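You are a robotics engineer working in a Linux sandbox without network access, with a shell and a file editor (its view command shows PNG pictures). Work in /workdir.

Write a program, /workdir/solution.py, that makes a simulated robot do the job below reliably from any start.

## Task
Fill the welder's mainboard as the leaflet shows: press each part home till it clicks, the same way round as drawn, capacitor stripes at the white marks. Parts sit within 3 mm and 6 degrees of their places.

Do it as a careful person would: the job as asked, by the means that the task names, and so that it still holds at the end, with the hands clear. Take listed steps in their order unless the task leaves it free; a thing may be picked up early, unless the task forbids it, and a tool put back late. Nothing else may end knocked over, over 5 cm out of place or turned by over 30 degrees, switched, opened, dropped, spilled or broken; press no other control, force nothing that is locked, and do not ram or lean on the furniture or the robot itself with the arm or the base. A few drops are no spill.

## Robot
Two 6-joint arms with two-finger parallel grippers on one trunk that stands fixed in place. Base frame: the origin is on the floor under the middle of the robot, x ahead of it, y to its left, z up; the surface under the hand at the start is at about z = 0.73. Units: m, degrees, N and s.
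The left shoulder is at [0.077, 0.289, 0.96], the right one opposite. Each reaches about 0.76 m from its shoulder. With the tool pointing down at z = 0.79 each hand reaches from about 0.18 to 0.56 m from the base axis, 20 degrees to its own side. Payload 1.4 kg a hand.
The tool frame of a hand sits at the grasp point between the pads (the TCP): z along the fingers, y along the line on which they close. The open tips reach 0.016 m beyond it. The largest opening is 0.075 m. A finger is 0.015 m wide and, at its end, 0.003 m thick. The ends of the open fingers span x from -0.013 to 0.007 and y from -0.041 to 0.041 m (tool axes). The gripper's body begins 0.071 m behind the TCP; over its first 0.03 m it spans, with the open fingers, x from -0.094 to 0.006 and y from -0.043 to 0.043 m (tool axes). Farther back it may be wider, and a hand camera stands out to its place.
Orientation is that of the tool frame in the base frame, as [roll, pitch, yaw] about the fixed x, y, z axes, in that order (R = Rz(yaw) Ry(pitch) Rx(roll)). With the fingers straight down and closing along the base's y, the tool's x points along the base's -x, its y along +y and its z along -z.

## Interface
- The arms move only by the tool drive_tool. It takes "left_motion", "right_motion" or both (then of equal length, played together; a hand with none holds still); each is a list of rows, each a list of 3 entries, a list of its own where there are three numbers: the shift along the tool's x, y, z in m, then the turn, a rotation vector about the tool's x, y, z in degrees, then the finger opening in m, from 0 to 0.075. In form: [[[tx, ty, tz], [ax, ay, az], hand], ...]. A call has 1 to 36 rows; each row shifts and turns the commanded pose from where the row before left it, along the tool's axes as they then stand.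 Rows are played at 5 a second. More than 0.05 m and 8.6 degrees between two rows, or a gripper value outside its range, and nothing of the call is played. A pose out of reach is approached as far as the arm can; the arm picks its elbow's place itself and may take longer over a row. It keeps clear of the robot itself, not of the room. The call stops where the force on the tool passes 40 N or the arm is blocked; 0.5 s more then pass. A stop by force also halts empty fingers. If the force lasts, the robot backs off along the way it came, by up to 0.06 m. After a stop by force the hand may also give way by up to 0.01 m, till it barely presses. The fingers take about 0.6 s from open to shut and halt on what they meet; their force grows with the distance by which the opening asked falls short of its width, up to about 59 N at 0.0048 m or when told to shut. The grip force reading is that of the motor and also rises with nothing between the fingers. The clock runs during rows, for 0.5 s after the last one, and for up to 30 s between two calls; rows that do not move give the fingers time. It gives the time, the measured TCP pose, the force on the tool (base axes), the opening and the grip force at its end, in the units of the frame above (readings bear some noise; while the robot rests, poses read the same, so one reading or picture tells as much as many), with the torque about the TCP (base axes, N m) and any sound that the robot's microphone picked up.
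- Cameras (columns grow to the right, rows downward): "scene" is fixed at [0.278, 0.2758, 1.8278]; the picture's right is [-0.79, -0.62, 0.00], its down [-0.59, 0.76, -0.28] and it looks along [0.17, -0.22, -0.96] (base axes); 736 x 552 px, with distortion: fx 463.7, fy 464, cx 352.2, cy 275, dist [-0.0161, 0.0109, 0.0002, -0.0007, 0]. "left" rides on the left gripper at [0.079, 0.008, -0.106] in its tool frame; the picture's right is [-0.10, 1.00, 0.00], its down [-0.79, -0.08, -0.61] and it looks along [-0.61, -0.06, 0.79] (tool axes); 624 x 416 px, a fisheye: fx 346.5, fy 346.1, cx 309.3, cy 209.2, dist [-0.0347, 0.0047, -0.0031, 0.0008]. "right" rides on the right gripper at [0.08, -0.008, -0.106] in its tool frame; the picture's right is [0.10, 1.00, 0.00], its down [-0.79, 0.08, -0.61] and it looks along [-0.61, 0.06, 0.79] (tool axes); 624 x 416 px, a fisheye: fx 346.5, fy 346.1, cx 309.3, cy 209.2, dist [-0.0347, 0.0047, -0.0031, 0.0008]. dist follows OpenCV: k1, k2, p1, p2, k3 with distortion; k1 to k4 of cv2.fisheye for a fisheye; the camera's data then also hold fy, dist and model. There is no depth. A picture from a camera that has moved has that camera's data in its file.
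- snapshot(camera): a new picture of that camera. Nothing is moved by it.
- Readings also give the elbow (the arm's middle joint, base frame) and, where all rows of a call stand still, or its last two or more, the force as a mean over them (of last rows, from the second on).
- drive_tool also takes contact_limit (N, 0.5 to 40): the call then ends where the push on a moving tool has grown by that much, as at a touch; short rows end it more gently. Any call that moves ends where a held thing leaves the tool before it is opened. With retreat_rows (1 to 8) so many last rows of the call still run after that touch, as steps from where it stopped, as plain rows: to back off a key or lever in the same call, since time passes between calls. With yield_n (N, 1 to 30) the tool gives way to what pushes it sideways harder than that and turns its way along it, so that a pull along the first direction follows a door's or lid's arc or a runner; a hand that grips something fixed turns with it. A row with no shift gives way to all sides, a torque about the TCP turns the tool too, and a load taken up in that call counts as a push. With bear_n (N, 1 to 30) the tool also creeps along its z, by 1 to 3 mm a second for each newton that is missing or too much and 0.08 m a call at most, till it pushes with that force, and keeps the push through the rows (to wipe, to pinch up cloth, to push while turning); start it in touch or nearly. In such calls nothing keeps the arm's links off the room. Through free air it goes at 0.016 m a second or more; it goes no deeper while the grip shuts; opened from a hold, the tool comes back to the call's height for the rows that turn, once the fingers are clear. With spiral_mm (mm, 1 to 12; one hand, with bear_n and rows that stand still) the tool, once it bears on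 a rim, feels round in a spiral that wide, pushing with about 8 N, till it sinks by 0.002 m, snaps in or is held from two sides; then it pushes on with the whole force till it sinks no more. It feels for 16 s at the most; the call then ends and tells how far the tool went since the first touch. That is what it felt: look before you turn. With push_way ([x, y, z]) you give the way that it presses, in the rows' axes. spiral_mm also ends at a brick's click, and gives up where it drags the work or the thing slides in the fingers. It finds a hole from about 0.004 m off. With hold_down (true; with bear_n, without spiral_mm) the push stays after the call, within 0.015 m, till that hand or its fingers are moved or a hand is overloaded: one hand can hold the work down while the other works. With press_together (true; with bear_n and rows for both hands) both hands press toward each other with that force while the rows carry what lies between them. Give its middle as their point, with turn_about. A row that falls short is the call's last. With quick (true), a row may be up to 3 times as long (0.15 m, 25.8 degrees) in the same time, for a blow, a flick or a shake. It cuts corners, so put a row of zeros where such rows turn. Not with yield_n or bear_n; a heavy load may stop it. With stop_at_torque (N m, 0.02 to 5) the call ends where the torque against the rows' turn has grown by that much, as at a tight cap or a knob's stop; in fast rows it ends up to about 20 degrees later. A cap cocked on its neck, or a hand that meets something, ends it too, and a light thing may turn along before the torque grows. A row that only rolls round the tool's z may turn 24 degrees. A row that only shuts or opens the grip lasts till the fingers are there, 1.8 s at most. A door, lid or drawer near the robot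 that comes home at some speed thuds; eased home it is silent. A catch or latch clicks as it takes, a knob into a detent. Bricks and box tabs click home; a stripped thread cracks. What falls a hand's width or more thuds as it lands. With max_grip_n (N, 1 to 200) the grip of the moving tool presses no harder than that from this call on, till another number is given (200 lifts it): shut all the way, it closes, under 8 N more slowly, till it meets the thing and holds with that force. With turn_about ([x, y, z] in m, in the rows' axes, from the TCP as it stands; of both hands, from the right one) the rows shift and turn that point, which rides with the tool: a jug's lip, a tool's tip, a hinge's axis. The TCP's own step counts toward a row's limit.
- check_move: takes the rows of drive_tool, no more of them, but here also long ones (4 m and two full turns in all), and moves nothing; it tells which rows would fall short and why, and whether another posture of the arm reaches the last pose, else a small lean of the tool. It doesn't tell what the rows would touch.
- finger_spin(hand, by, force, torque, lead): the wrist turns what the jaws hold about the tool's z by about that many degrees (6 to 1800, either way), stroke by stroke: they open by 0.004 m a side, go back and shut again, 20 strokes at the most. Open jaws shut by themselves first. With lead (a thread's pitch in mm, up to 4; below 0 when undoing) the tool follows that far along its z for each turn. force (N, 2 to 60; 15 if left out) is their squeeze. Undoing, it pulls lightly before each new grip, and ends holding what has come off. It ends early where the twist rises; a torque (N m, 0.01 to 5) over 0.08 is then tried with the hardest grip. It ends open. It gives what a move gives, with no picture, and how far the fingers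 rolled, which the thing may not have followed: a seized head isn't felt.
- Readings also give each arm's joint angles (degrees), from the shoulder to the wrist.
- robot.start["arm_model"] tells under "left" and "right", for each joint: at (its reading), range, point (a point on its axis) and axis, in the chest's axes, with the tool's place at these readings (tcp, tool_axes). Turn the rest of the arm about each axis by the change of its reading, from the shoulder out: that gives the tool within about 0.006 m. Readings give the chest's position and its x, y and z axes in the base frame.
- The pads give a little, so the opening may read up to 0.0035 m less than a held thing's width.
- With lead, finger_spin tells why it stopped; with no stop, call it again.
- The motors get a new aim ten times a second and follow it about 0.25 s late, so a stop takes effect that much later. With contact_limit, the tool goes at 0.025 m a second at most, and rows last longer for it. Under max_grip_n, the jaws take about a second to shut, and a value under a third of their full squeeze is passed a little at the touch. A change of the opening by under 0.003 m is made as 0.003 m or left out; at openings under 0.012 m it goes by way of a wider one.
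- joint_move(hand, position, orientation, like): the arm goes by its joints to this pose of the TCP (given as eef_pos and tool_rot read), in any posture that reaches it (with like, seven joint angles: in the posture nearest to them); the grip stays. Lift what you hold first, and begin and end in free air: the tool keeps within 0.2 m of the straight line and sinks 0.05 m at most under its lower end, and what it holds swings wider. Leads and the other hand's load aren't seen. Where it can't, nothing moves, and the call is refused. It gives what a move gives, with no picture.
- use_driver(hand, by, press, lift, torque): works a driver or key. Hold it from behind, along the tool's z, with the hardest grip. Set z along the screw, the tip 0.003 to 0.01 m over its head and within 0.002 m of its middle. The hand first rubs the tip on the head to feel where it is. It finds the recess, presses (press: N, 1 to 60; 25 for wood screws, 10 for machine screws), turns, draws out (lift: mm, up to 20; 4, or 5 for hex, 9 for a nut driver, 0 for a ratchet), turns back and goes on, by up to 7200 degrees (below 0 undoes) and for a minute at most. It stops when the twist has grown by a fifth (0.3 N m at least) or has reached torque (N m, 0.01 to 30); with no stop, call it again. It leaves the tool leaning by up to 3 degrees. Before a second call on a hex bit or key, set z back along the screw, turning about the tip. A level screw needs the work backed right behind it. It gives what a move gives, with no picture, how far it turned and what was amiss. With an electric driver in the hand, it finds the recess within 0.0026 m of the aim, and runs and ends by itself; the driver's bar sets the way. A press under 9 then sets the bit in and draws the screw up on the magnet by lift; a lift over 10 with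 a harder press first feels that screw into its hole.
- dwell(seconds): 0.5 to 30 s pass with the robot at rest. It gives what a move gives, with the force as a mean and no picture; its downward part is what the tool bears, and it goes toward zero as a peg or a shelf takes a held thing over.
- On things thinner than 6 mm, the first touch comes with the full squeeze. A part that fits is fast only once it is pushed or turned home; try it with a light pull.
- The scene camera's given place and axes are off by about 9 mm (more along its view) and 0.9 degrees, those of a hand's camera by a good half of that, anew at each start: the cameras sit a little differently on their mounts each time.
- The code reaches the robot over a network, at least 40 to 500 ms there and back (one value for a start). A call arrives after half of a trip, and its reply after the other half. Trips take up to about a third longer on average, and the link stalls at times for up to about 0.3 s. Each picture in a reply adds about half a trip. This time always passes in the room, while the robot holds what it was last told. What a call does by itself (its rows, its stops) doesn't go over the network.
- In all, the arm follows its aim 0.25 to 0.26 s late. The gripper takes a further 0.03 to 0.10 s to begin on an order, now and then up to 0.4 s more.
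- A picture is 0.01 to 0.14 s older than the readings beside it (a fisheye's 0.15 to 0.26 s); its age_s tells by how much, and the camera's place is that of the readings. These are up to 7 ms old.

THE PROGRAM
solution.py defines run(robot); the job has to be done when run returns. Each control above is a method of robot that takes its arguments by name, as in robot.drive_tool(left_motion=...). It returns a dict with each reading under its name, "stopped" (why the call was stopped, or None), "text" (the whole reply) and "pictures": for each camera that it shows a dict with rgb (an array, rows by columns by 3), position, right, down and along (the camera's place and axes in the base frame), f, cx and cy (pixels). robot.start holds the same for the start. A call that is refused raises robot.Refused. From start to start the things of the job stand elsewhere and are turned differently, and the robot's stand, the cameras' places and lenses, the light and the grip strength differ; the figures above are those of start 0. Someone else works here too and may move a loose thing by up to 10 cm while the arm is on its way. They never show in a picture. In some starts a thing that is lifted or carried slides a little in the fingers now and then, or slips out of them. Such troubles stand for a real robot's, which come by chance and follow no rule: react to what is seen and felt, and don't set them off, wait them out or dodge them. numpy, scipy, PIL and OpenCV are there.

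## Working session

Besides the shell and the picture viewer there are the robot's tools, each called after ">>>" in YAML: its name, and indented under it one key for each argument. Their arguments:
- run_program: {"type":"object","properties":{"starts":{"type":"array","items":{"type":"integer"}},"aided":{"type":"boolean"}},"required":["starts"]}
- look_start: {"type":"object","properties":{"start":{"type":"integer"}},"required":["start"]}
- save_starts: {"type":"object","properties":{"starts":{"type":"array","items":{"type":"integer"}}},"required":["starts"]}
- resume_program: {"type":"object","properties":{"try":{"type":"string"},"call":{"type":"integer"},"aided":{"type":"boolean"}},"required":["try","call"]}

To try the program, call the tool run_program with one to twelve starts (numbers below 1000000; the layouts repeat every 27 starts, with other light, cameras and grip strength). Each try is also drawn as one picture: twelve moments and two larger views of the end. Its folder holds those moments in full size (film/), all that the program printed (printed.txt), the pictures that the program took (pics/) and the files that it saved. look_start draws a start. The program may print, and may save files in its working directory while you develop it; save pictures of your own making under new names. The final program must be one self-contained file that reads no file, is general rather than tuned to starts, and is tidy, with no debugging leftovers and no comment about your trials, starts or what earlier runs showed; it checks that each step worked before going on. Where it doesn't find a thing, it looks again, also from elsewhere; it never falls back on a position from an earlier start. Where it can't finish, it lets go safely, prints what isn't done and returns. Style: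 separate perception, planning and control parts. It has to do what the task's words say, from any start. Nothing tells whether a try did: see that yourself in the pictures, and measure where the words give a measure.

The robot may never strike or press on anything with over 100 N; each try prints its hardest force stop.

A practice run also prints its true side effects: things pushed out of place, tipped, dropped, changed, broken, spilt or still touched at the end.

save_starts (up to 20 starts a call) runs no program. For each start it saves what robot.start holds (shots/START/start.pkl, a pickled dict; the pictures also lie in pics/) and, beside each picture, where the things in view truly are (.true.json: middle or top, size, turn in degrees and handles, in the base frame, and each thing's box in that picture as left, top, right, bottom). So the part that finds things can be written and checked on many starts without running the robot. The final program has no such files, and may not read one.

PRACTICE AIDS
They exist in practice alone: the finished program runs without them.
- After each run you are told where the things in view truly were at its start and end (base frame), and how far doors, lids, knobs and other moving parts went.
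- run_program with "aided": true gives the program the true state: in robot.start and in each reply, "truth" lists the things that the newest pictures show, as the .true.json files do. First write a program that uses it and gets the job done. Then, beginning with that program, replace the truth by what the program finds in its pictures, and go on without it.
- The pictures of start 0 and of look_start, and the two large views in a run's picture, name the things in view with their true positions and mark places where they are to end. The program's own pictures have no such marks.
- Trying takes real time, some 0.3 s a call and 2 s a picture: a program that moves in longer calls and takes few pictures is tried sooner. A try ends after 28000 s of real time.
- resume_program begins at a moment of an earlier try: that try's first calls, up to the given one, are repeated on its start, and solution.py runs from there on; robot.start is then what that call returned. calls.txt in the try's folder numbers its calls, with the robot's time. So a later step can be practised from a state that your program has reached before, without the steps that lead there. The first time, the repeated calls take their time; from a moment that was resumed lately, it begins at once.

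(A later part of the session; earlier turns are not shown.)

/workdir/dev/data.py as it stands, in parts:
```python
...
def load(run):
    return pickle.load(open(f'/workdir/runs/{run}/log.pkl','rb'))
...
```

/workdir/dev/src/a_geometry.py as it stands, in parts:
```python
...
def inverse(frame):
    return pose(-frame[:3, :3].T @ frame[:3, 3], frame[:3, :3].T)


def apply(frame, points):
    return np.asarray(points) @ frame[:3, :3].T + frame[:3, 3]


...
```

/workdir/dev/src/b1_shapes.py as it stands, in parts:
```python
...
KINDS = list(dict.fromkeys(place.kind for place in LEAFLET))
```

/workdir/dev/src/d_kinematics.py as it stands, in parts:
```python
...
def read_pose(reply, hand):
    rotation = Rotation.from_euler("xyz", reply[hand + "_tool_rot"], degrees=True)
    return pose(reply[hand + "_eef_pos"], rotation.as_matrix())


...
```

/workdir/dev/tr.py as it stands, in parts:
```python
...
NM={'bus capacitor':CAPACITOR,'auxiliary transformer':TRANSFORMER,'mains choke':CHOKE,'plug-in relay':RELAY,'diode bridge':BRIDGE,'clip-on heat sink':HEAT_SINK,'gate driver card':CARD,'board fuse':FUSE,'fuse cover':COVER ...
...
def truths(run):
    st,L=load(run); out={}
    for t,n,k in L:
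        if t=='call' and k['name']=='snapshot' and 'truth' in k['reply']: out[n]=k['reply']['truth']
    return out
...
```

View /tmp/a.png

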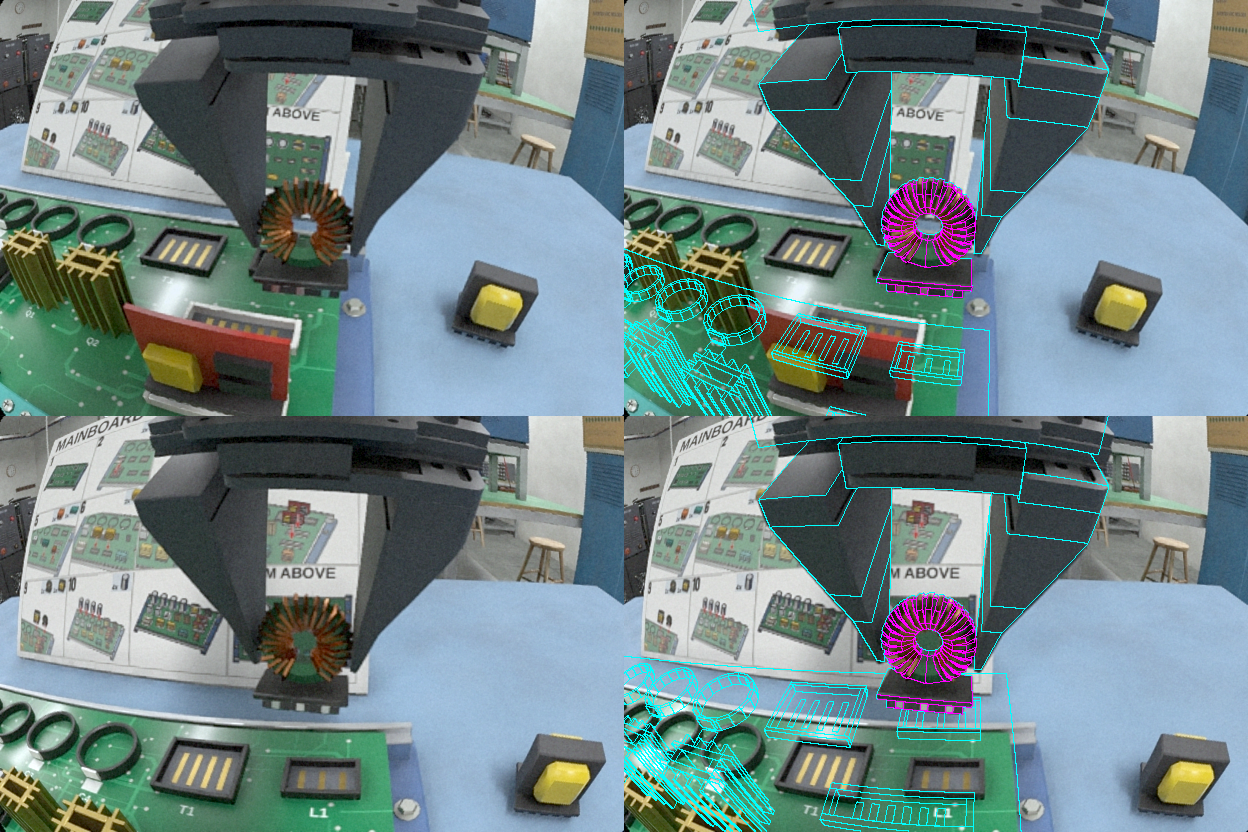

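```bash
cd /workdir/dev; python3 - <<'E'
import pickle,numpy as np
np.set_printoptions(precision=1,suppress=True,linewidth=200)
st,L=pickle.load(open('../runs/013_start3/log.pkl','rb'))
C={n:k for t,n,k in L if t=='call'}
for n in range(1157,1165):
    k=C[n]; r=k['reply']; rows=k['args'].get('right_motion',[])
    print(n,k['name'],len(rows),r.get('clock'),r.get('right_eef_pos'),r.get('right_tool_rot'),r.get('right_joint angles'),r.get('right_force'),{c:p.get('age_s') for c,p in (r.get('pictures') or {}).items()},{c:np.array(p['position'])*1e3 for c,p in (r.get('pictures') or {}).items()})
print(C[1160]['reply'].keys()); print(C[1160]['reply']['text'])
for r in C[1159]['args']['right_motion']: print(r)
print()
for r in C[1161]['args']['right_motion']: print(r)
E
```

```text
1157 drive_tool 12 2147.5 [0.6595, -0.3235, 0.839] [-179.2, 29.9, -175.6] [-2.5, 69.4, 0.0, 30.7, 50.2, 87.3, -6.0] [1.4, 0.0, -1.4] {} {}
1158 drive_tool 5 2149.2 [0.6513, -0.3229, 0.8313] [-179.6, 26.5, -175.8] [-2.5, 74.7, 0.0, 20.7, 58.1, 87.4, -6.0] [-1.4, 0.2, -0.7] {} {}
1159 drive_tool 10 2151.9 [0.5856, -0.1209, 0.8465] [-176.4, 27.8, -177.5] [21.1, 56.1, 0.0, 53.8, 44.7, 102.0, 16.8] [-11.9, -6.4, -1.4] {} {}
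1160 snapshot 0 None None None None None {'right': 0.25} {'right': array([ 466.4, -126.8,  905.1])}
1161 drive_tool 7 2155.0 [0.5939, -0.1201, 0.8082] [178.6, 19.6, 179.2] [18.7, 73.1, 0.0, 27.8, 60.1, 95.2, 18.4] [-1.6, -0.3, -0.8] {} {}
1162 snapshot 0 None None None None None {'right': 0.232} {'right': array([ 486.1, -128.2,  885.5])}
1163 drive_tool 6 2157.9 [0.5896, -0.1233, 0.7973] [179.2, 19.5, 179.1] [18.7, 70.2, 0.0, 36.0, 55.1, 95.6, 18.5] [-1.6, -1.0, -1.5] {} {}
1164 snapshot 0 None None None None None {'right': 0.232} {'right': array([ 479.2, -131.4,  871.4])}
dict_keys(['stopped', 'text', 'taken', 'truth', 'pictures'])
taken
[[-0.0046, 0.0002, -0.0017], [1.37, -0.67, 0.53], 0.0]
[[0.0002, 0.015, -0.0052], [0.4, -0.58, 0.29], 0.0]
[[0.0037, 0.0236, -0.0057], [0.31, -0.37, 0.31], 0.0]
[[0.0048, 0.0302, -0.0076], [0.4, -0.47, 0.4], 0.0]
[[0.0054, 0.0336, -0.0088], [0.43, -0.53, 0.44], 0.0]
[[0.0056, 0.0335, -0.0091], [0.42, -0.53, 0.45], 0.0]
[[0.0158, 0.0271, -0.0107], [0.97, 2.1, -0.08], 0.0]
[[-0.0076, 0.0248, -0.0125], [-0.11, -2.13, 0.62], 0.0]
[[0.0248, 0.0137, 0.0214], [1.25, 3.06, -0.62], 0.0]
[[0.0, 0.0, 0.0], [-0.0, 0.0, 0.0], 0.0]

[[0.0064, 0.001, 0.0034], [-1.74, 1.59, 0.03], 0.0]
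[[0.0022, 0.0004, 0.0059], [-0.57, 1.32, 0.59], 0.0]
[[0.002, 0.0003, 0.0081], [-0.79, 1.76, 0.71], 0.0]
[[0.002, 0.0003, 0.0093], [-0.92, 2.02, 0.82], 0.0]
[[0.0016, -0.0, 0.0081], [-0.8, 1.76, 0.72], 0.0]
[[0.0009, -0.0001, 0.0049], [-0.47, 1.05, 0.42], 0.0]
[[0.0, 0.0, -0.0], [-0.0, -0.0, -0.0], 0.0]
```

```bash
cd /workdir/dev; cat > t10.py <<'E'
from tr import *
for s in range(4):
  run=f'013_start{s}'; st,L=load(run); T=truths(run)
  C={n:k for t,n,k in L if t=='call'}; vw={n:k for t,n,k in L if t=='view'}; out=[]
  for t,n,o in L:
    if t=='observe' and C[n-1]['name']=='drive_tool':
        kind=KINDS[o['kind']]; v=vw[n]; h=v['hand']; raw=read_pose(C[n-1]['reply'],h)
        off=apply(inverse(read_pose(st,h)),st['pictures'][h]['position']); p=C[n]['reply']['pictures'][h]
        moved=np.linalg.norm(apply(raw,off)-p['position'])*1e3
        c=apply(raw@o['grip'],kind.middle); K=[t for t in T[n] if NM.get(t['name']) is kind]
        if not K: continue
        t=min(K,key=lambda t:np.linalg.norm(t['centre']-c)); rows=C[n-1]['args'][h+'_motion']
        prev=[m for m in range(n-2,0,-1) if C[m]['name']!='snapshot'][0]
        out.append((n,moved,np.linalg.norm(c-t['centre'])*1e3,np.degrees(v['joints'][2]),C[prev]['reply'][h+'_joint angles'][3],len(rows),np.linalg.norm(rows[-2][0])*1e3,C[n-1]['reply']['clock']-C[prev]['reply']['clock']-.2*len(rows)-.5,p['age_s'],bool(C[n-1]['reply']['stopped'])))
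  out=np.array(out); print(s,'median',np.median(out,0),'moved>0.5:',(out[:,1]>.5).sum(),len(out))
  for r in out[(out[:,2]>np.median(out[:,2])+7)|(out[:,1]>1)][:14]: print('   ',r)
E
OMP_NUM_THREADS=1 python3 t10.py
```

```text
0 median [815.5    0.37   4.68  45.24  49.55   7.     4.06   0.8    0.23   0.  ] moved>0.5: 57 214
    [741.     1.66  11.18  25.75 104.8   13.     4.03   0.9    0.23   0.  ]
    [831.     1.25   5.92  20.17  19.1    7.     3.43   1.     0.24   0.  ]
    [853.     2.06  19.5   12.3   14.1    7.    21.55   0.9    0.22   0.  ]
    [945.     1.71   8.76  21.47 132.9   23.     2.39   0.8    0.23   0.  ]
    [974.     1.27   1.77  20.38  21.     4.     2.59   0.1    0.24   0.  ]
    [1099.      0.1    15.54  113.7   113.8     4.      4.85    0.1     0.24    0.  ]Traceback (most recent call last):
  File "/workdir/dev/t10.py", line 14, in <module>
    out.append((n,moved,np.linalg.norm(c-t['centre'])*1e3,np.degrees(v['joints'][2]),C[prev]['reply'][h+'_joint angles'][3],len(rows),np.linalg.norm(rows[-2][0])*1e3,C[n-1]['reply']['clock']-C[prev]['reply']['clock']-.2*len(rows)-.5,p['age_s'],bool(C[n-1]['reply']['stopped'])))
                                                                                                                                                     ~~~~^^^^
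IndexError: list index out of range
```

```bash
cd /workdir/dev; sed -i 's/rows\[-2\]\[0\]/rows[-min(2,len(rows))][0]/' t10.py; OMP_NUM_THREADS=1 python3 t10.py
```

```text
0 median [815.5    0.37   4.68  45.24  49.55   7.     4.06   0.8    0.23   0.  ] moved>0.5: 57 214
    [741.     1.66  11.18  25.75 104.8   13.     4.03   0.9    0.23   0.  ]
    [831.     1.25   5.92  20.17  19.1    7.     3.43   1.     0.24   0.  ]
    [853.     2.06  19.5   12.3   14.1    7.    21.55   0.9    0.22   0.  ]
    [945.     1.71   8.76  21.47 132.9   23.     2.39   0.8    0.23   0.  ]
    [974.     1.27   1.77  20.38  21.     4.     2.59   0.1    0.24   0.  ]
    [1099.      0.1    15.54  113.7   113.8     4.      4.85    0.1     0.24    0.  ]
1 median [951.     0.41   6.26  50.49  57.4    7.     4.09   1.     0.22   0.  ] moved>0.5: 83 257
    [170.     1.01   4.61  56.31  58.7    7.     6.11   1.1    0.22   0.  ]
    [551.     0.19  16.76  85.92  85.9    4.     5.81   0.2    0.25   0.  ]
    [553.     0.71  16.99  85.72  85.9    7.     3.76   1.1    0.23   0.  ]
    [560.     0.89  16.61  93.38  98.2    9.     0.93   1.2    0.23   0.  ]
    [564.     0.25  19.01  92.12  92.1    4.     7.19   0.2    0.23   0.  ]
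    [566.     0.45  18.55  91.52  92.1    7.     3.88   1.2    0.22   0.  ]
    [569.     0.35  20.87  89.68  91.6    9.     5.72   0.2    0.22   0.  ]
    [571.     0.53  29.44  98.39  89.7   10.     2.     1.     0.22   0.  ]
    [573.     0.01  30.49  80.61  98.4   34.     0.24   1.3    0.23   0.  ]
    [578.     0.24  25.15  82.6   82.5    4.     5.92   0.2    0.23   0.  ]
    [580.     0.37  25.1   82.51  82.6    7.     3.2    1.1    0.23   0.  ]
    [583.     0.15  24.19  79.33  82.5    9.     6.     0.2    0.24   0.  ]
    [585.     0.49  25.61  80.8   79.3    6.     6.08   1.1    0.23   0.  ]
    [587.     0.41  24.77  83.02  80.8   11.     0.93   1.1    0.23   0.  ]
2 median [891.5    0.45  10.99  47.59  54.1    7.     4.21   0.7    0.19   0.  ] moved>0.5: 144 354
    [492.     0.68  20.13  99.72 102.2    7.     3.1    0.9    0.2    0.  ]
    [494.     0.43  27.78  98.67  99.7    7.     3.8    0.7    0.18   0.  ]
    [497.     0.74  23.22  79.91  80.     4.    12.25   0.1    0.2    0.  ]
    [529.     0.38  18.81  93.77  93.8    4.     9.07   0.1    0.2    0.  ]
    [531.     0.56  24.99  91.08  93.8    7.     3.79   0.7    0.19   0.  ]
    [533.     0.42  25.92  89.89  91.1    7.     3.89   0.8    0.2    0.  ]
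    [536.     0.47  25.21  63.27  63.4    4.     6.54   0.1    0.18   0.  ]
    [539.     0.33  25.57  57.37  63.3    7.     6.01   0.1    0.18   0.  ]
    [582.     0.62  19.38  98.02 101.7    8.     1.27   0.8    0.18   0.  ]
    [586.     0.74  26.97  98.1   98.1    4.     7.71   0.1    0.18   0.  ]
    [588.     0.7   33.05  95.66  98.1    7.     3.03   0.7    0.18   0.  ]
    [590.     0.44  31.36  95.37  95.6    7.     3.46   0.9    0.19   0.  ]
    [593.     0.57  24.24  76.81  76.8    4.    15.22   0.1    0.19   0.  ]
    [596.     0.38  31.45  72.78  76.8    8.     8.84   0.1    0.19   0.  ]
3 median [1042.      0.55    6.11   50.36   58.5     7.      4.07    1.1     0.22    0.  ] moved>0.5: 164 273
    [314.     1.02   2.71  61.33  96.4    8.    16.58   0.3    0.15   0.  ]
    [349.     1.89   2.62  69.43  72.6    7.     6.15   1.1    0.16   0.  ]
    [731.     3.08   8.02  37.59 118.9   12.    15.62   0.3    0.23   0.  ]
    [780.     1.    10.49  85.39  76.3    6.     6.7    1.1    0.23   0.  ]
    [793.     0.28  19.91  61.11  61.1    4.     4.21   0.3    0.23   0.  ]
    [795.     0.4   20.05  61.29  61.1    4.     0.86   1.1    0.23   0.  ]
    [821.     4.51  10.12  38.   130.    11.    16.57   0.3    0.23   0.  ]
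    [823.     1.04   5.28  78.41  38.     8.     4.84   1.1    0.23   0.  ]
    [842.     1.26   8.78  85.4   72.9    6.     6.07   1.1    0.23   0.  ]
    [941.     3.12  33.63  23.53  82.6   13.     2.29   1.1    0.23   0.  ]
    [943.     1.3    3.63  35.3   23.5    6.     1.     1.4    0.23   0.  ]
    [953.     5.12  12.42  19.64  28.6    7.     4.52   1.7    0.23   0.  ]
    [956.     3.7   11.74  23.51  18.8    8.     6.     0.4    0.22   0.  ]
    [960.     1.2    7.48  24.61  31.4    7.     1.2    1.4    0.23   0.  ]
```

```bash
cd /workdir/runs; awk '$1>=447 && $1<=540' 013_start2/say.txt | sed -e 's/; the commanded pose is now the measured one//' | cut -c1-130 | head -42; cd ../dev; OMP_NUM_THREADS=1 python3 tt.py 2:455:500 3:725:765 1:535:570
```

```text
 447 end    [-0.6  1.4 -1. ] [1.1 0.6 0.4] b0.60 p0.83/0.71 -15.1 SNAP
 447 RESULT C6 0
 449 PLAN Q1 right tilt 25 cost 0.2 [ 0.476 -0.213  0.727] 
 451 look True [] [-2.4 -0.5 -0.2  0.4 -0.3  0.6] 0.97
 453 down [ 0.4  0.8 -0.2 -0.1 -0.1  0.4] [-1.6  0.1 -0.1 -0.1 -0.3 -0.1] 0.96
 455 down [-1.5  0.6 -0.5  0.1  0.3  0.2] [ 0.2  0.1  1.  -0.1 -0.2 -0.5] 0.96
 457 shut 31.0 [ 0.2 -0.   0.2 -0.2 -0.1  0.2]
 463 hover  [ 7.5 -6.1 32.7] [11.3  5.1 -0.8] b0.65 p0.90/0.62 -22.3 
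 465 hover  [ 4.6 -0.4 28.6] [13.7  5.7 -0.5] b0.63 p0.82/0.57 -23.6 
 466 aim    [ 3.1 -2.9 24.4] [13.   6.1 -0.2]  
 469 touch  [ 3.4 -3.1 19.2] [12.5  5.8  0.1] b0.62 p0.88/0.68 -13.4 
 471 sweep  [ 0.5 -7.9 18.8] [10.4  5.6  0.1] b0.62 p0.51/0.49 -11.5 
 473 sweep  [ 0.5 -8.7 19. ] [ 9.   5.2 -0.5] b0.61 p0.53/0.46 -9.7 
 474 F7     [ 0.1 -9.5 12.5] [ 0.6  0.9 -0.3]  
 476 end    [-0.1 -8.4 13.2] [1.  1.2 0.6] b0.64 p0.54/0.59 -11.2 
 481 hover  [ 6.2  3.5 39.8] [15.6  9.9  3.4] b0.51 p0.69/0.73 3.8 
 483 hover  [  3.7 -10.8  24.4] [15.1  5.9 -1.1] b0.46 p0.69/0.57 -8.7 
 487 aim    [ 2.9 -5.8 24.3] [15.   6.9 -0.1]  
 490 touch  [  4.3 -11.5  15.9] [13.8  8.1 -2.3] b0.40 p0.53/0.44 -4.1 
 492 sweep  [  3.2 -20.9  17.3] [12.5  8.  -1.3] b0.41 p0.45/0.25 -22.1 
 494 sweep  [ -3.4 -26.9  18.5] [11.8  9.4 -1.1] b0.44 p0.52/0.49 -8.3 
 495 F7     [ -4.2 -39.8  20.9] [-1.6  1.5  0.7]  
 497 end    [ -0.3 -40.7  12.6] [-3.  -2.3 -1.8] b0.57 p0.55/0.55 -8.6 
 502 hover  [ 3.7 -0.2 35.8] [16.1  8.4  1.3] b0.52 p0.76/0.72 0.8 
 504 hover  [ 1.9 -0.9 27.2] [20.5  8.   0.2] b0.53 p0.53/0.65 6.7 SLIP 
 506 aim    [ 1.4 -0.2 26. ] [15.4  8.1 -0.1]  
 509 touch  [ 2.2 -1.8 18. ] [15.7  7.9 -1.4] b0.45 p0.74/0.50 -11.9 
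 511 sweep  [ 2.7 -1.2 19. ] [15.3  6.7 -1. ] b0.46 p0.75/0.57 -12.3 
 513 sweep  [-1.7  1.4 23.8] [15.3 10.1  2.3] b0.46 p0.58/0.56 3.6 
 514 F7     [ 17.7 -30.6  19.3] [-3.5 -2.1 -0.6]  
 516 end    [ 17.2 -30.6  19.3] [-4.8 -4.6 -3.7] b0.63 p0.57/0.59 -1.3 
 521 hover  [ 4.5 -3.7 38.3] [14.6  8.4 -1.4] b0.64 p0.68/0.71 -1.8 
 523 hover  [ 4.4 -8.3 21.5] [17.5  9.1  4.6] b0.48 p0.58/0.52 -15.3 
 526 aim    [ 3.3 -5.1 24.5] [14.9  8.9 -0.2]  
 529 touch  [  2.6 -15.   16.8] [15.4  9.4 -6. ] b0.45 p0.45/0.25 -14.5 
 531 sweep  [  0.7 -19.2  19.4] [15.8  9.1 -3.7] b0.52 p0.43/0.25 -12.0 
 533 sweep  [ -3.4 -11.5  22.5] [17.2  9.5 -8. ] b0.56 p0.39/0.42 2.7 
 534 F7     [  8.8 -40.2  22.3] [-4.2  1.2 -0.4]  
 536 end    [  7.4 -43.9  25.3] [-5.2  0.7  2.2] b0.64 p0.69/0.71 -15.7 
 539 RESULT Q1 put back
-- 2:455:500
461        Q1 true [ 1.  -1.  72.5] tilt 0 yaw 0.0 | est [ 0.7 -2.3 71. ] [0.8 0.4 0.2] free [ 0.7 -4.1 72.3] -16.6
463 hover  Q1 true [ 9.  -7.  35.5] tilt 13 yaw 0.0 | est [ 9.2 -9.7 33.6] [11.3  5.1 -0.8] free [  9.3 -13.2  34.2] -10.5
465 hover  Q1 true [ 7.  -3.  29.5] tilt 14 yaw 1.0 | est [ 6.5 -4.8 29.6] [13.7  5.7 -0.5] free [ 6.7 -8.2 29.6] -10.1
469 touch  Q1 true [ 6.  -6.  20.5] tilt 13 yaw 1.0 | est [ 5.3 -7.2 20.2] [12.5  5.8  0.1] free [ 5.4 -6.8 20.9] -0.9
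471 sweep  Q1 true [ 2.  -3.  16.5] tilt 13 yaw 1.0 | est [  2.3 -11.3  19.8] [10.4  5.6  0.1] free [ 2.  -4.6 17.4] 0.5
473 sweep  Q1 true [ 2.  -3.  16.5] tilt 12 yaw 1.0 | est [  2.1 -11.5  19.9] [ 9.   5.2 -0.5] free [ 1.7 -5.2 17.5] 0.5
476 end    Q1 true [ 0.  -1.   8.5] tilt 3 yaw 1.0 | est [ 0.2 -8.8 13.4] [1.  1.2 0.6] free [ 0.1 -1.7  9.5] -9.2
479        Q1 true [ 1.  -2.  60.5] tilt 3 yaw 1.0 | est [ 0.6 -4.1 62. ] [-15.    0.5   1.3] free [ 0.6 -4.1 62. ] -15.0
481 hover  Q1 true [ 9.  -5.  41.5] tilt 34 yaw 1.0 | est [ 9.4 -2.1 41.1] [15.6  9.9  3.4] free [ 9.1 -3.4 41. ] 19.1
483 hover  Q1 true [  6.  -12.   27.5] tilt 33 yaw -3.0 | est [  5.5 -14.   26.8] [15.3  6.1 -1.1] free [  4.6 -21.7  24.4] 6.6
490 touch  Q1 true [ 7.  -9.  19.5] tilt 32 yaw -2.0 | est [  6.8 -13.6  19.4] [14.2  8.1 -2.3] free [  6.6 -17.1  18.7] 10.5
492 sweep  Q1 true [ 6.  -9.  19.5] tilt 30 yaw -2.0 | est [  6.1 -23.   20.9] [13.   7.9 -1.5] free [  4.  -34.4  16.2] -8.9
494 sweep  Q1 true [ 1.  -8.  21.5] tilt 30 yaw -1.0 | est [  0.2 -29.7  21. ] [11.9  9.6 -1.2] free [ -0.1 -31.1  20.1] 4.2
497 end    Q1 true [ -0.  -21.   11.5] tilt 15 yaw 0.0 | est [ -0.9 -39.5  12.1] [-3.  -2.3 -1.8] free [ -1.  -41.2  11.6] -11.5
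500        Q1 true [ -0.  -21.   67.5] tilt 15 yaw 0.0 | est [ -0.4 -21.5  67.9] [-1.5 -3.8 -1.4] free [ -0.2 -23.4  68.6] 5.0
-- 3:725:765
731        Q1 true [-3.   5.  82.5] tilt 2 yaw 0.0 | est [-4.4  5.  82.9] [2.9 1.7 0.5] free [-4.4  4.8 83.4] 0.1
733 hover  Q1 true [ 8.  -9.  31.5] tilt 12 yaw 0.0 | est [  7.3 -15.2  31.9] [11.   4.7  0.2] free [  7.3 -16.4  32. ] -12.3
735 hover  Q1 true [ 6.   1.  27.5] tilt 14 yaw 0.0 | est [ 5.7 -9.8 29.9] [13.5  5.6 -0.8] free [  5.8 -10.6  28. ] -4.9
740 touch  Q1 true [ 3.   4.  24.5] tilt 15 yaw 1.0 | est [ 2.9 -4.2 23.8] [12.7  6.3 -1.2] free [ 2.9 -4.2 23.8] 12.7
742 sweep  Q1 true [-1.   9.  18.5] tilt 15 yaw 1.0 | est [-0.6  1.2 18. ] [13.4  6.6 -0.1] free [-0.5  0.4 18.6] -2.1
745        Q1 true [ 2.   6.  64.5] tilt 14 yaw 1.0 | est [ 2.3 -0.4 67.3] [ 9.8  5.1 -0.1] free [ 1.7  3.7 66.1] 4.2
747 hover  Q1 true [ 7.  -3.  34.5] tilt 19 yaw 2.0 | est [ 7.9 -4.9 35.3] [ 9.1  7.1 -0.5] free [ 7.9 -4.9 35.3] 9.1
749 hover  Q1 true [ 7.  -8.  26.5] tilt 25 yaw 3.0 | est [ 7.  -9.9 26.8] [14.7  7.8  1.7] free [  9.2 -19.8  27.9] 23.8
753 touch  Q1 true [ 7.  -9.  19.5] tilt 25 yaw 1.0 | est [ 7.3 -9.6 18.4] [25.6  9.  -1.1] free [ 7.3 -9.6 18.4] 25.6
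755 sweep  Q1 true [ 5.  -7.  19.5] tilt 24 yaw 1.0 | est [ 5.5 -7.5 18.8] [24.5  8.4 -1.1] free [ 5.5 -7.5 18.8] 24.5
757 sweep  Q1 true [ 5.  -7.  19.5] tilt 24 yaw 1.0 | est [ 5.2 -7.4 19.5] [24.7  8.8 -0.9] free [ 5.2 -7.3 19.4] 24.7
760 end    Q2 true [-20.  -56.   30.5] tilt 9 yaw -2.0 | est [-20.6 -56.2  28.8] [-7.8 -0.9 -2.1] free [-20.6 -56.1  28.8] -8.1
763        Q2 true [-19.  -57.   68.5] tilt 9 yaw -2.0 | est [-19.7 -58.4  67.7] [-8.3 -0.9 -1.8] free [-19.6 -63.4  70.2] -32.2
765 hover  Q1 true [ 6.  -1.  42.5] tilt 16 yaw 1.0 | est [ 6.1 -2.  41.5] [15.9  7.5 -0.1] free [ 6.2 -1.7 42.3] 3.9
-- 1:535:570
540        Q1 true [ 0.   1.  69.5] tilt 1 yaw -1.0 | est [-0.6 -0.1 69. ] [ 2.   0.  -0.8] free [ -0.6 -20.6  77.6] 22.0
542 hover  Q1 true [ 2.  -2.  42.5] tilt 13 yaw 1.0 | est [  2.5 -16.1  44.5] [9.1 6.9 0.7] free [  2.5 -16.1  44.5] 9.1
544 hover  Q1 true [ 6.   7.  27.5] tilt 17 yaw 0.0 | est [ 7.4 -9.6 29.7] [12.8  3.6 -1. ] free [  6.7 -11.6  27.9] -1.7
551 touch  Q1 true [ 4.   9.  15.5] tilt 18 yaw 1.0 | est [  3.5 -13.7  21. ] [12.9  8.3 -2.8] free [  4.2 -17.9  22.5] 30.7
553 sweep  Q1 true [-14.   15.    4.5] tilt 17 yaw 2.0 | est [-12.1  -8.9   9.4] [11.6  8.8  1.3] free [-12.1  -8.9   9.4] 11.6
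556        Q1 true [-16.   15.   65.5] tilt 17 yaw 2.0 | est [-15.4  15.8  65.1] [5.1 8.6 2.4] free [-15.4  15.8  65.1] 5.1
558 hover  Q1 true [ 3.  -9.  36.5] tilt 26 yaw 0.0 | est [  0.8 -16.   33.2] [15.   8.5 -4.4] free [  1.4 -15.3  35.3] 32.5
560 hover  Q1 true [ 7.  -1.  30.5] tilt 26 yaw 5.0 | est [  4.1 -16.4  25.1] [14.9  9.2 -0.8] free [  4.  -16.5  24.9] 13.6
564 touch  Q1 true [ 9.   1.  24.5] tilt 25 yaw 5.0 | est [  9.5 -15.1  17.2] [2.4 5.8 5.5] free [  9.5 -15.1  17.2] 2.4
566 sweep  Q1 true [-10.   10.   11.5] tilt 25 yaw 6.0 | est [-9.1 -7.   4.5] [0.6 8.  6.1] free [-9.1 -7.   4.5] 0.6
569        Q1 true [-10.   10.   75.5] tilt 25 yaw 6.0 | est [ -5.8 -13.9  67.8] [0.1 5.2 1.2] free [ -6.1 -13.   68. ] 1.8
```

```bash
cd /workdir; ls dev dev/src; wc -l dev/src/*.py; cat dev/mk.sh dev/final.sh dev/dv.py dev/log.py
```

```text
dev:
ba.pkl
ba.py
base_explore.py
boardP.pkl
boardviews.py
cam.py
data.py
dv.py
errfit.py
exp1.py
exp2.py
exp3.py
exp4.py
exp5.py
exp6.py
fake.py
ff2.py
ff3.py
ff3.txt
final.sh
fingerFR.pkl
fingerP.pkl
fingerP2.pkl
fitboard.py
fitboard.txt
fitfinger.py
fitparts.py
fr.py
handm.py
he006.pkl
keys.py
kin.py
lay0.pkl
lay1.pkl
lay2.pkl
lay3.pkl
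lay4.pkl
lay5.pkl
leaf.py
lib.py
log.py
logs.py
mk.sh
models.py
ortho.png
ortho.py
ov.py
pairs.pkl
partP.pkl
partV.pkl
partm.py
partviews.py
partzoom.py
pfit.py
pl1.py
pl2.py
pl3.py
pm.py
pp
pv.pkl
pv.py
sfm.py
src
sv.pkl
sv1.py
sv2.py
sv3.py
sv4.py
sv5.py
sv6.py
t1.py
t10.py
t2.py
t3.py
t4.py
t5.py
t6.py
t7.py
t8.py
t9.py
tr.py
tr2.py
tt.py
tt2.py

dev/src:
a_geometry.py
b0_solids.py
b1_shapes.py
c0_render.py
c1_view.py
d_kinematics.py
e_planning.py
f_control.py
g_job.py
  105 dev/src/a_geometry.py
   93 dev/src/b0_solids.py
  218 dev/src/b1_shapes.py
  260 dev/src/c0_render.py
  326 dev/src/c1_view.py
  127 dev/src/d_kinematics.py
  228 dev/src/e_planning.py
  218 dev/src/f_control.py
  367 dev/src/g_job.py
 1942 total
#!/bin/bash
# usage: mk.sh [extra files]  -> dev build of solution.py
cd /workdir/dev; cat src/*.py "$@" log.py > ../solution.py; python3 -m py_compile ../solution.py
#!/bin/bash
cd /workdir/dev; cat src/*.py | grep -v '#dev$' > ../solution.py; python3 -m py_compile ../solution.py


ROUNDS = 4


import pickle as _pk, time as _time, traceback as _tb
_LOG=[]; _N=[0]
def note(tag,**k): _LOG.append((tag,_N[0],k))
_TXT=[]
np.set_printoptions(suppress=True,linewidth=200,legacy='1.25') if int(np.__version__[0])>1 else np.set_printoptions(suppress=True,linewidth=200)
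def mmdeg(error): return (error * np.repeat([1 / MM, 1 / DEG], 3)).round(1)
def say(*a):
    _TXT.append(f'{_N[0]:4d} '+' '.join(map(str,a)))
    with open('say.txt','a') as f: f.write(_TXT[-1]+'\n')
class _Rec:
    def __init__(s,robot): s.r=robot; s.start=robot.start; s.Refused=robot.Refused
    def __getattr__(s,name):
        def call(**k):
            rep=getattr(s.r,name)(**k); _N[0]+=1
            note('call',name=name,args=k,reply={a:({c:{x:y for x,y in p.items() if x!='rgb'} for c,p in b.items()} if a=='pictures' and b else b) for a,b in rep.items()})
            return rep
        return call
_view=Eye.view
def _v(s,data):
    v=_view(s,data); v.n=_N[0]; note('view',hand=s.arm.hand,tool=s.arm.tool(),mount=s.mount,opening=s.arm.opening,links=s.arm.links,joints=s.arm.joints,command=s.arm.command); return v
Eye.view=_v
_run=run
def run(robot):
    t=_time.process_time()
    try: _run(_Rec(robot))
    finally:
        _pk.dump((robot.start,_LOG),open('log.pkl','wb')); print('cpu',round(_time.process_time()-t),' '.join(l.split('RESULT')[1].strip().replace(' ',':') for l in _TXT if 'RESULT' in l and not l.endswith(' 0')))
```

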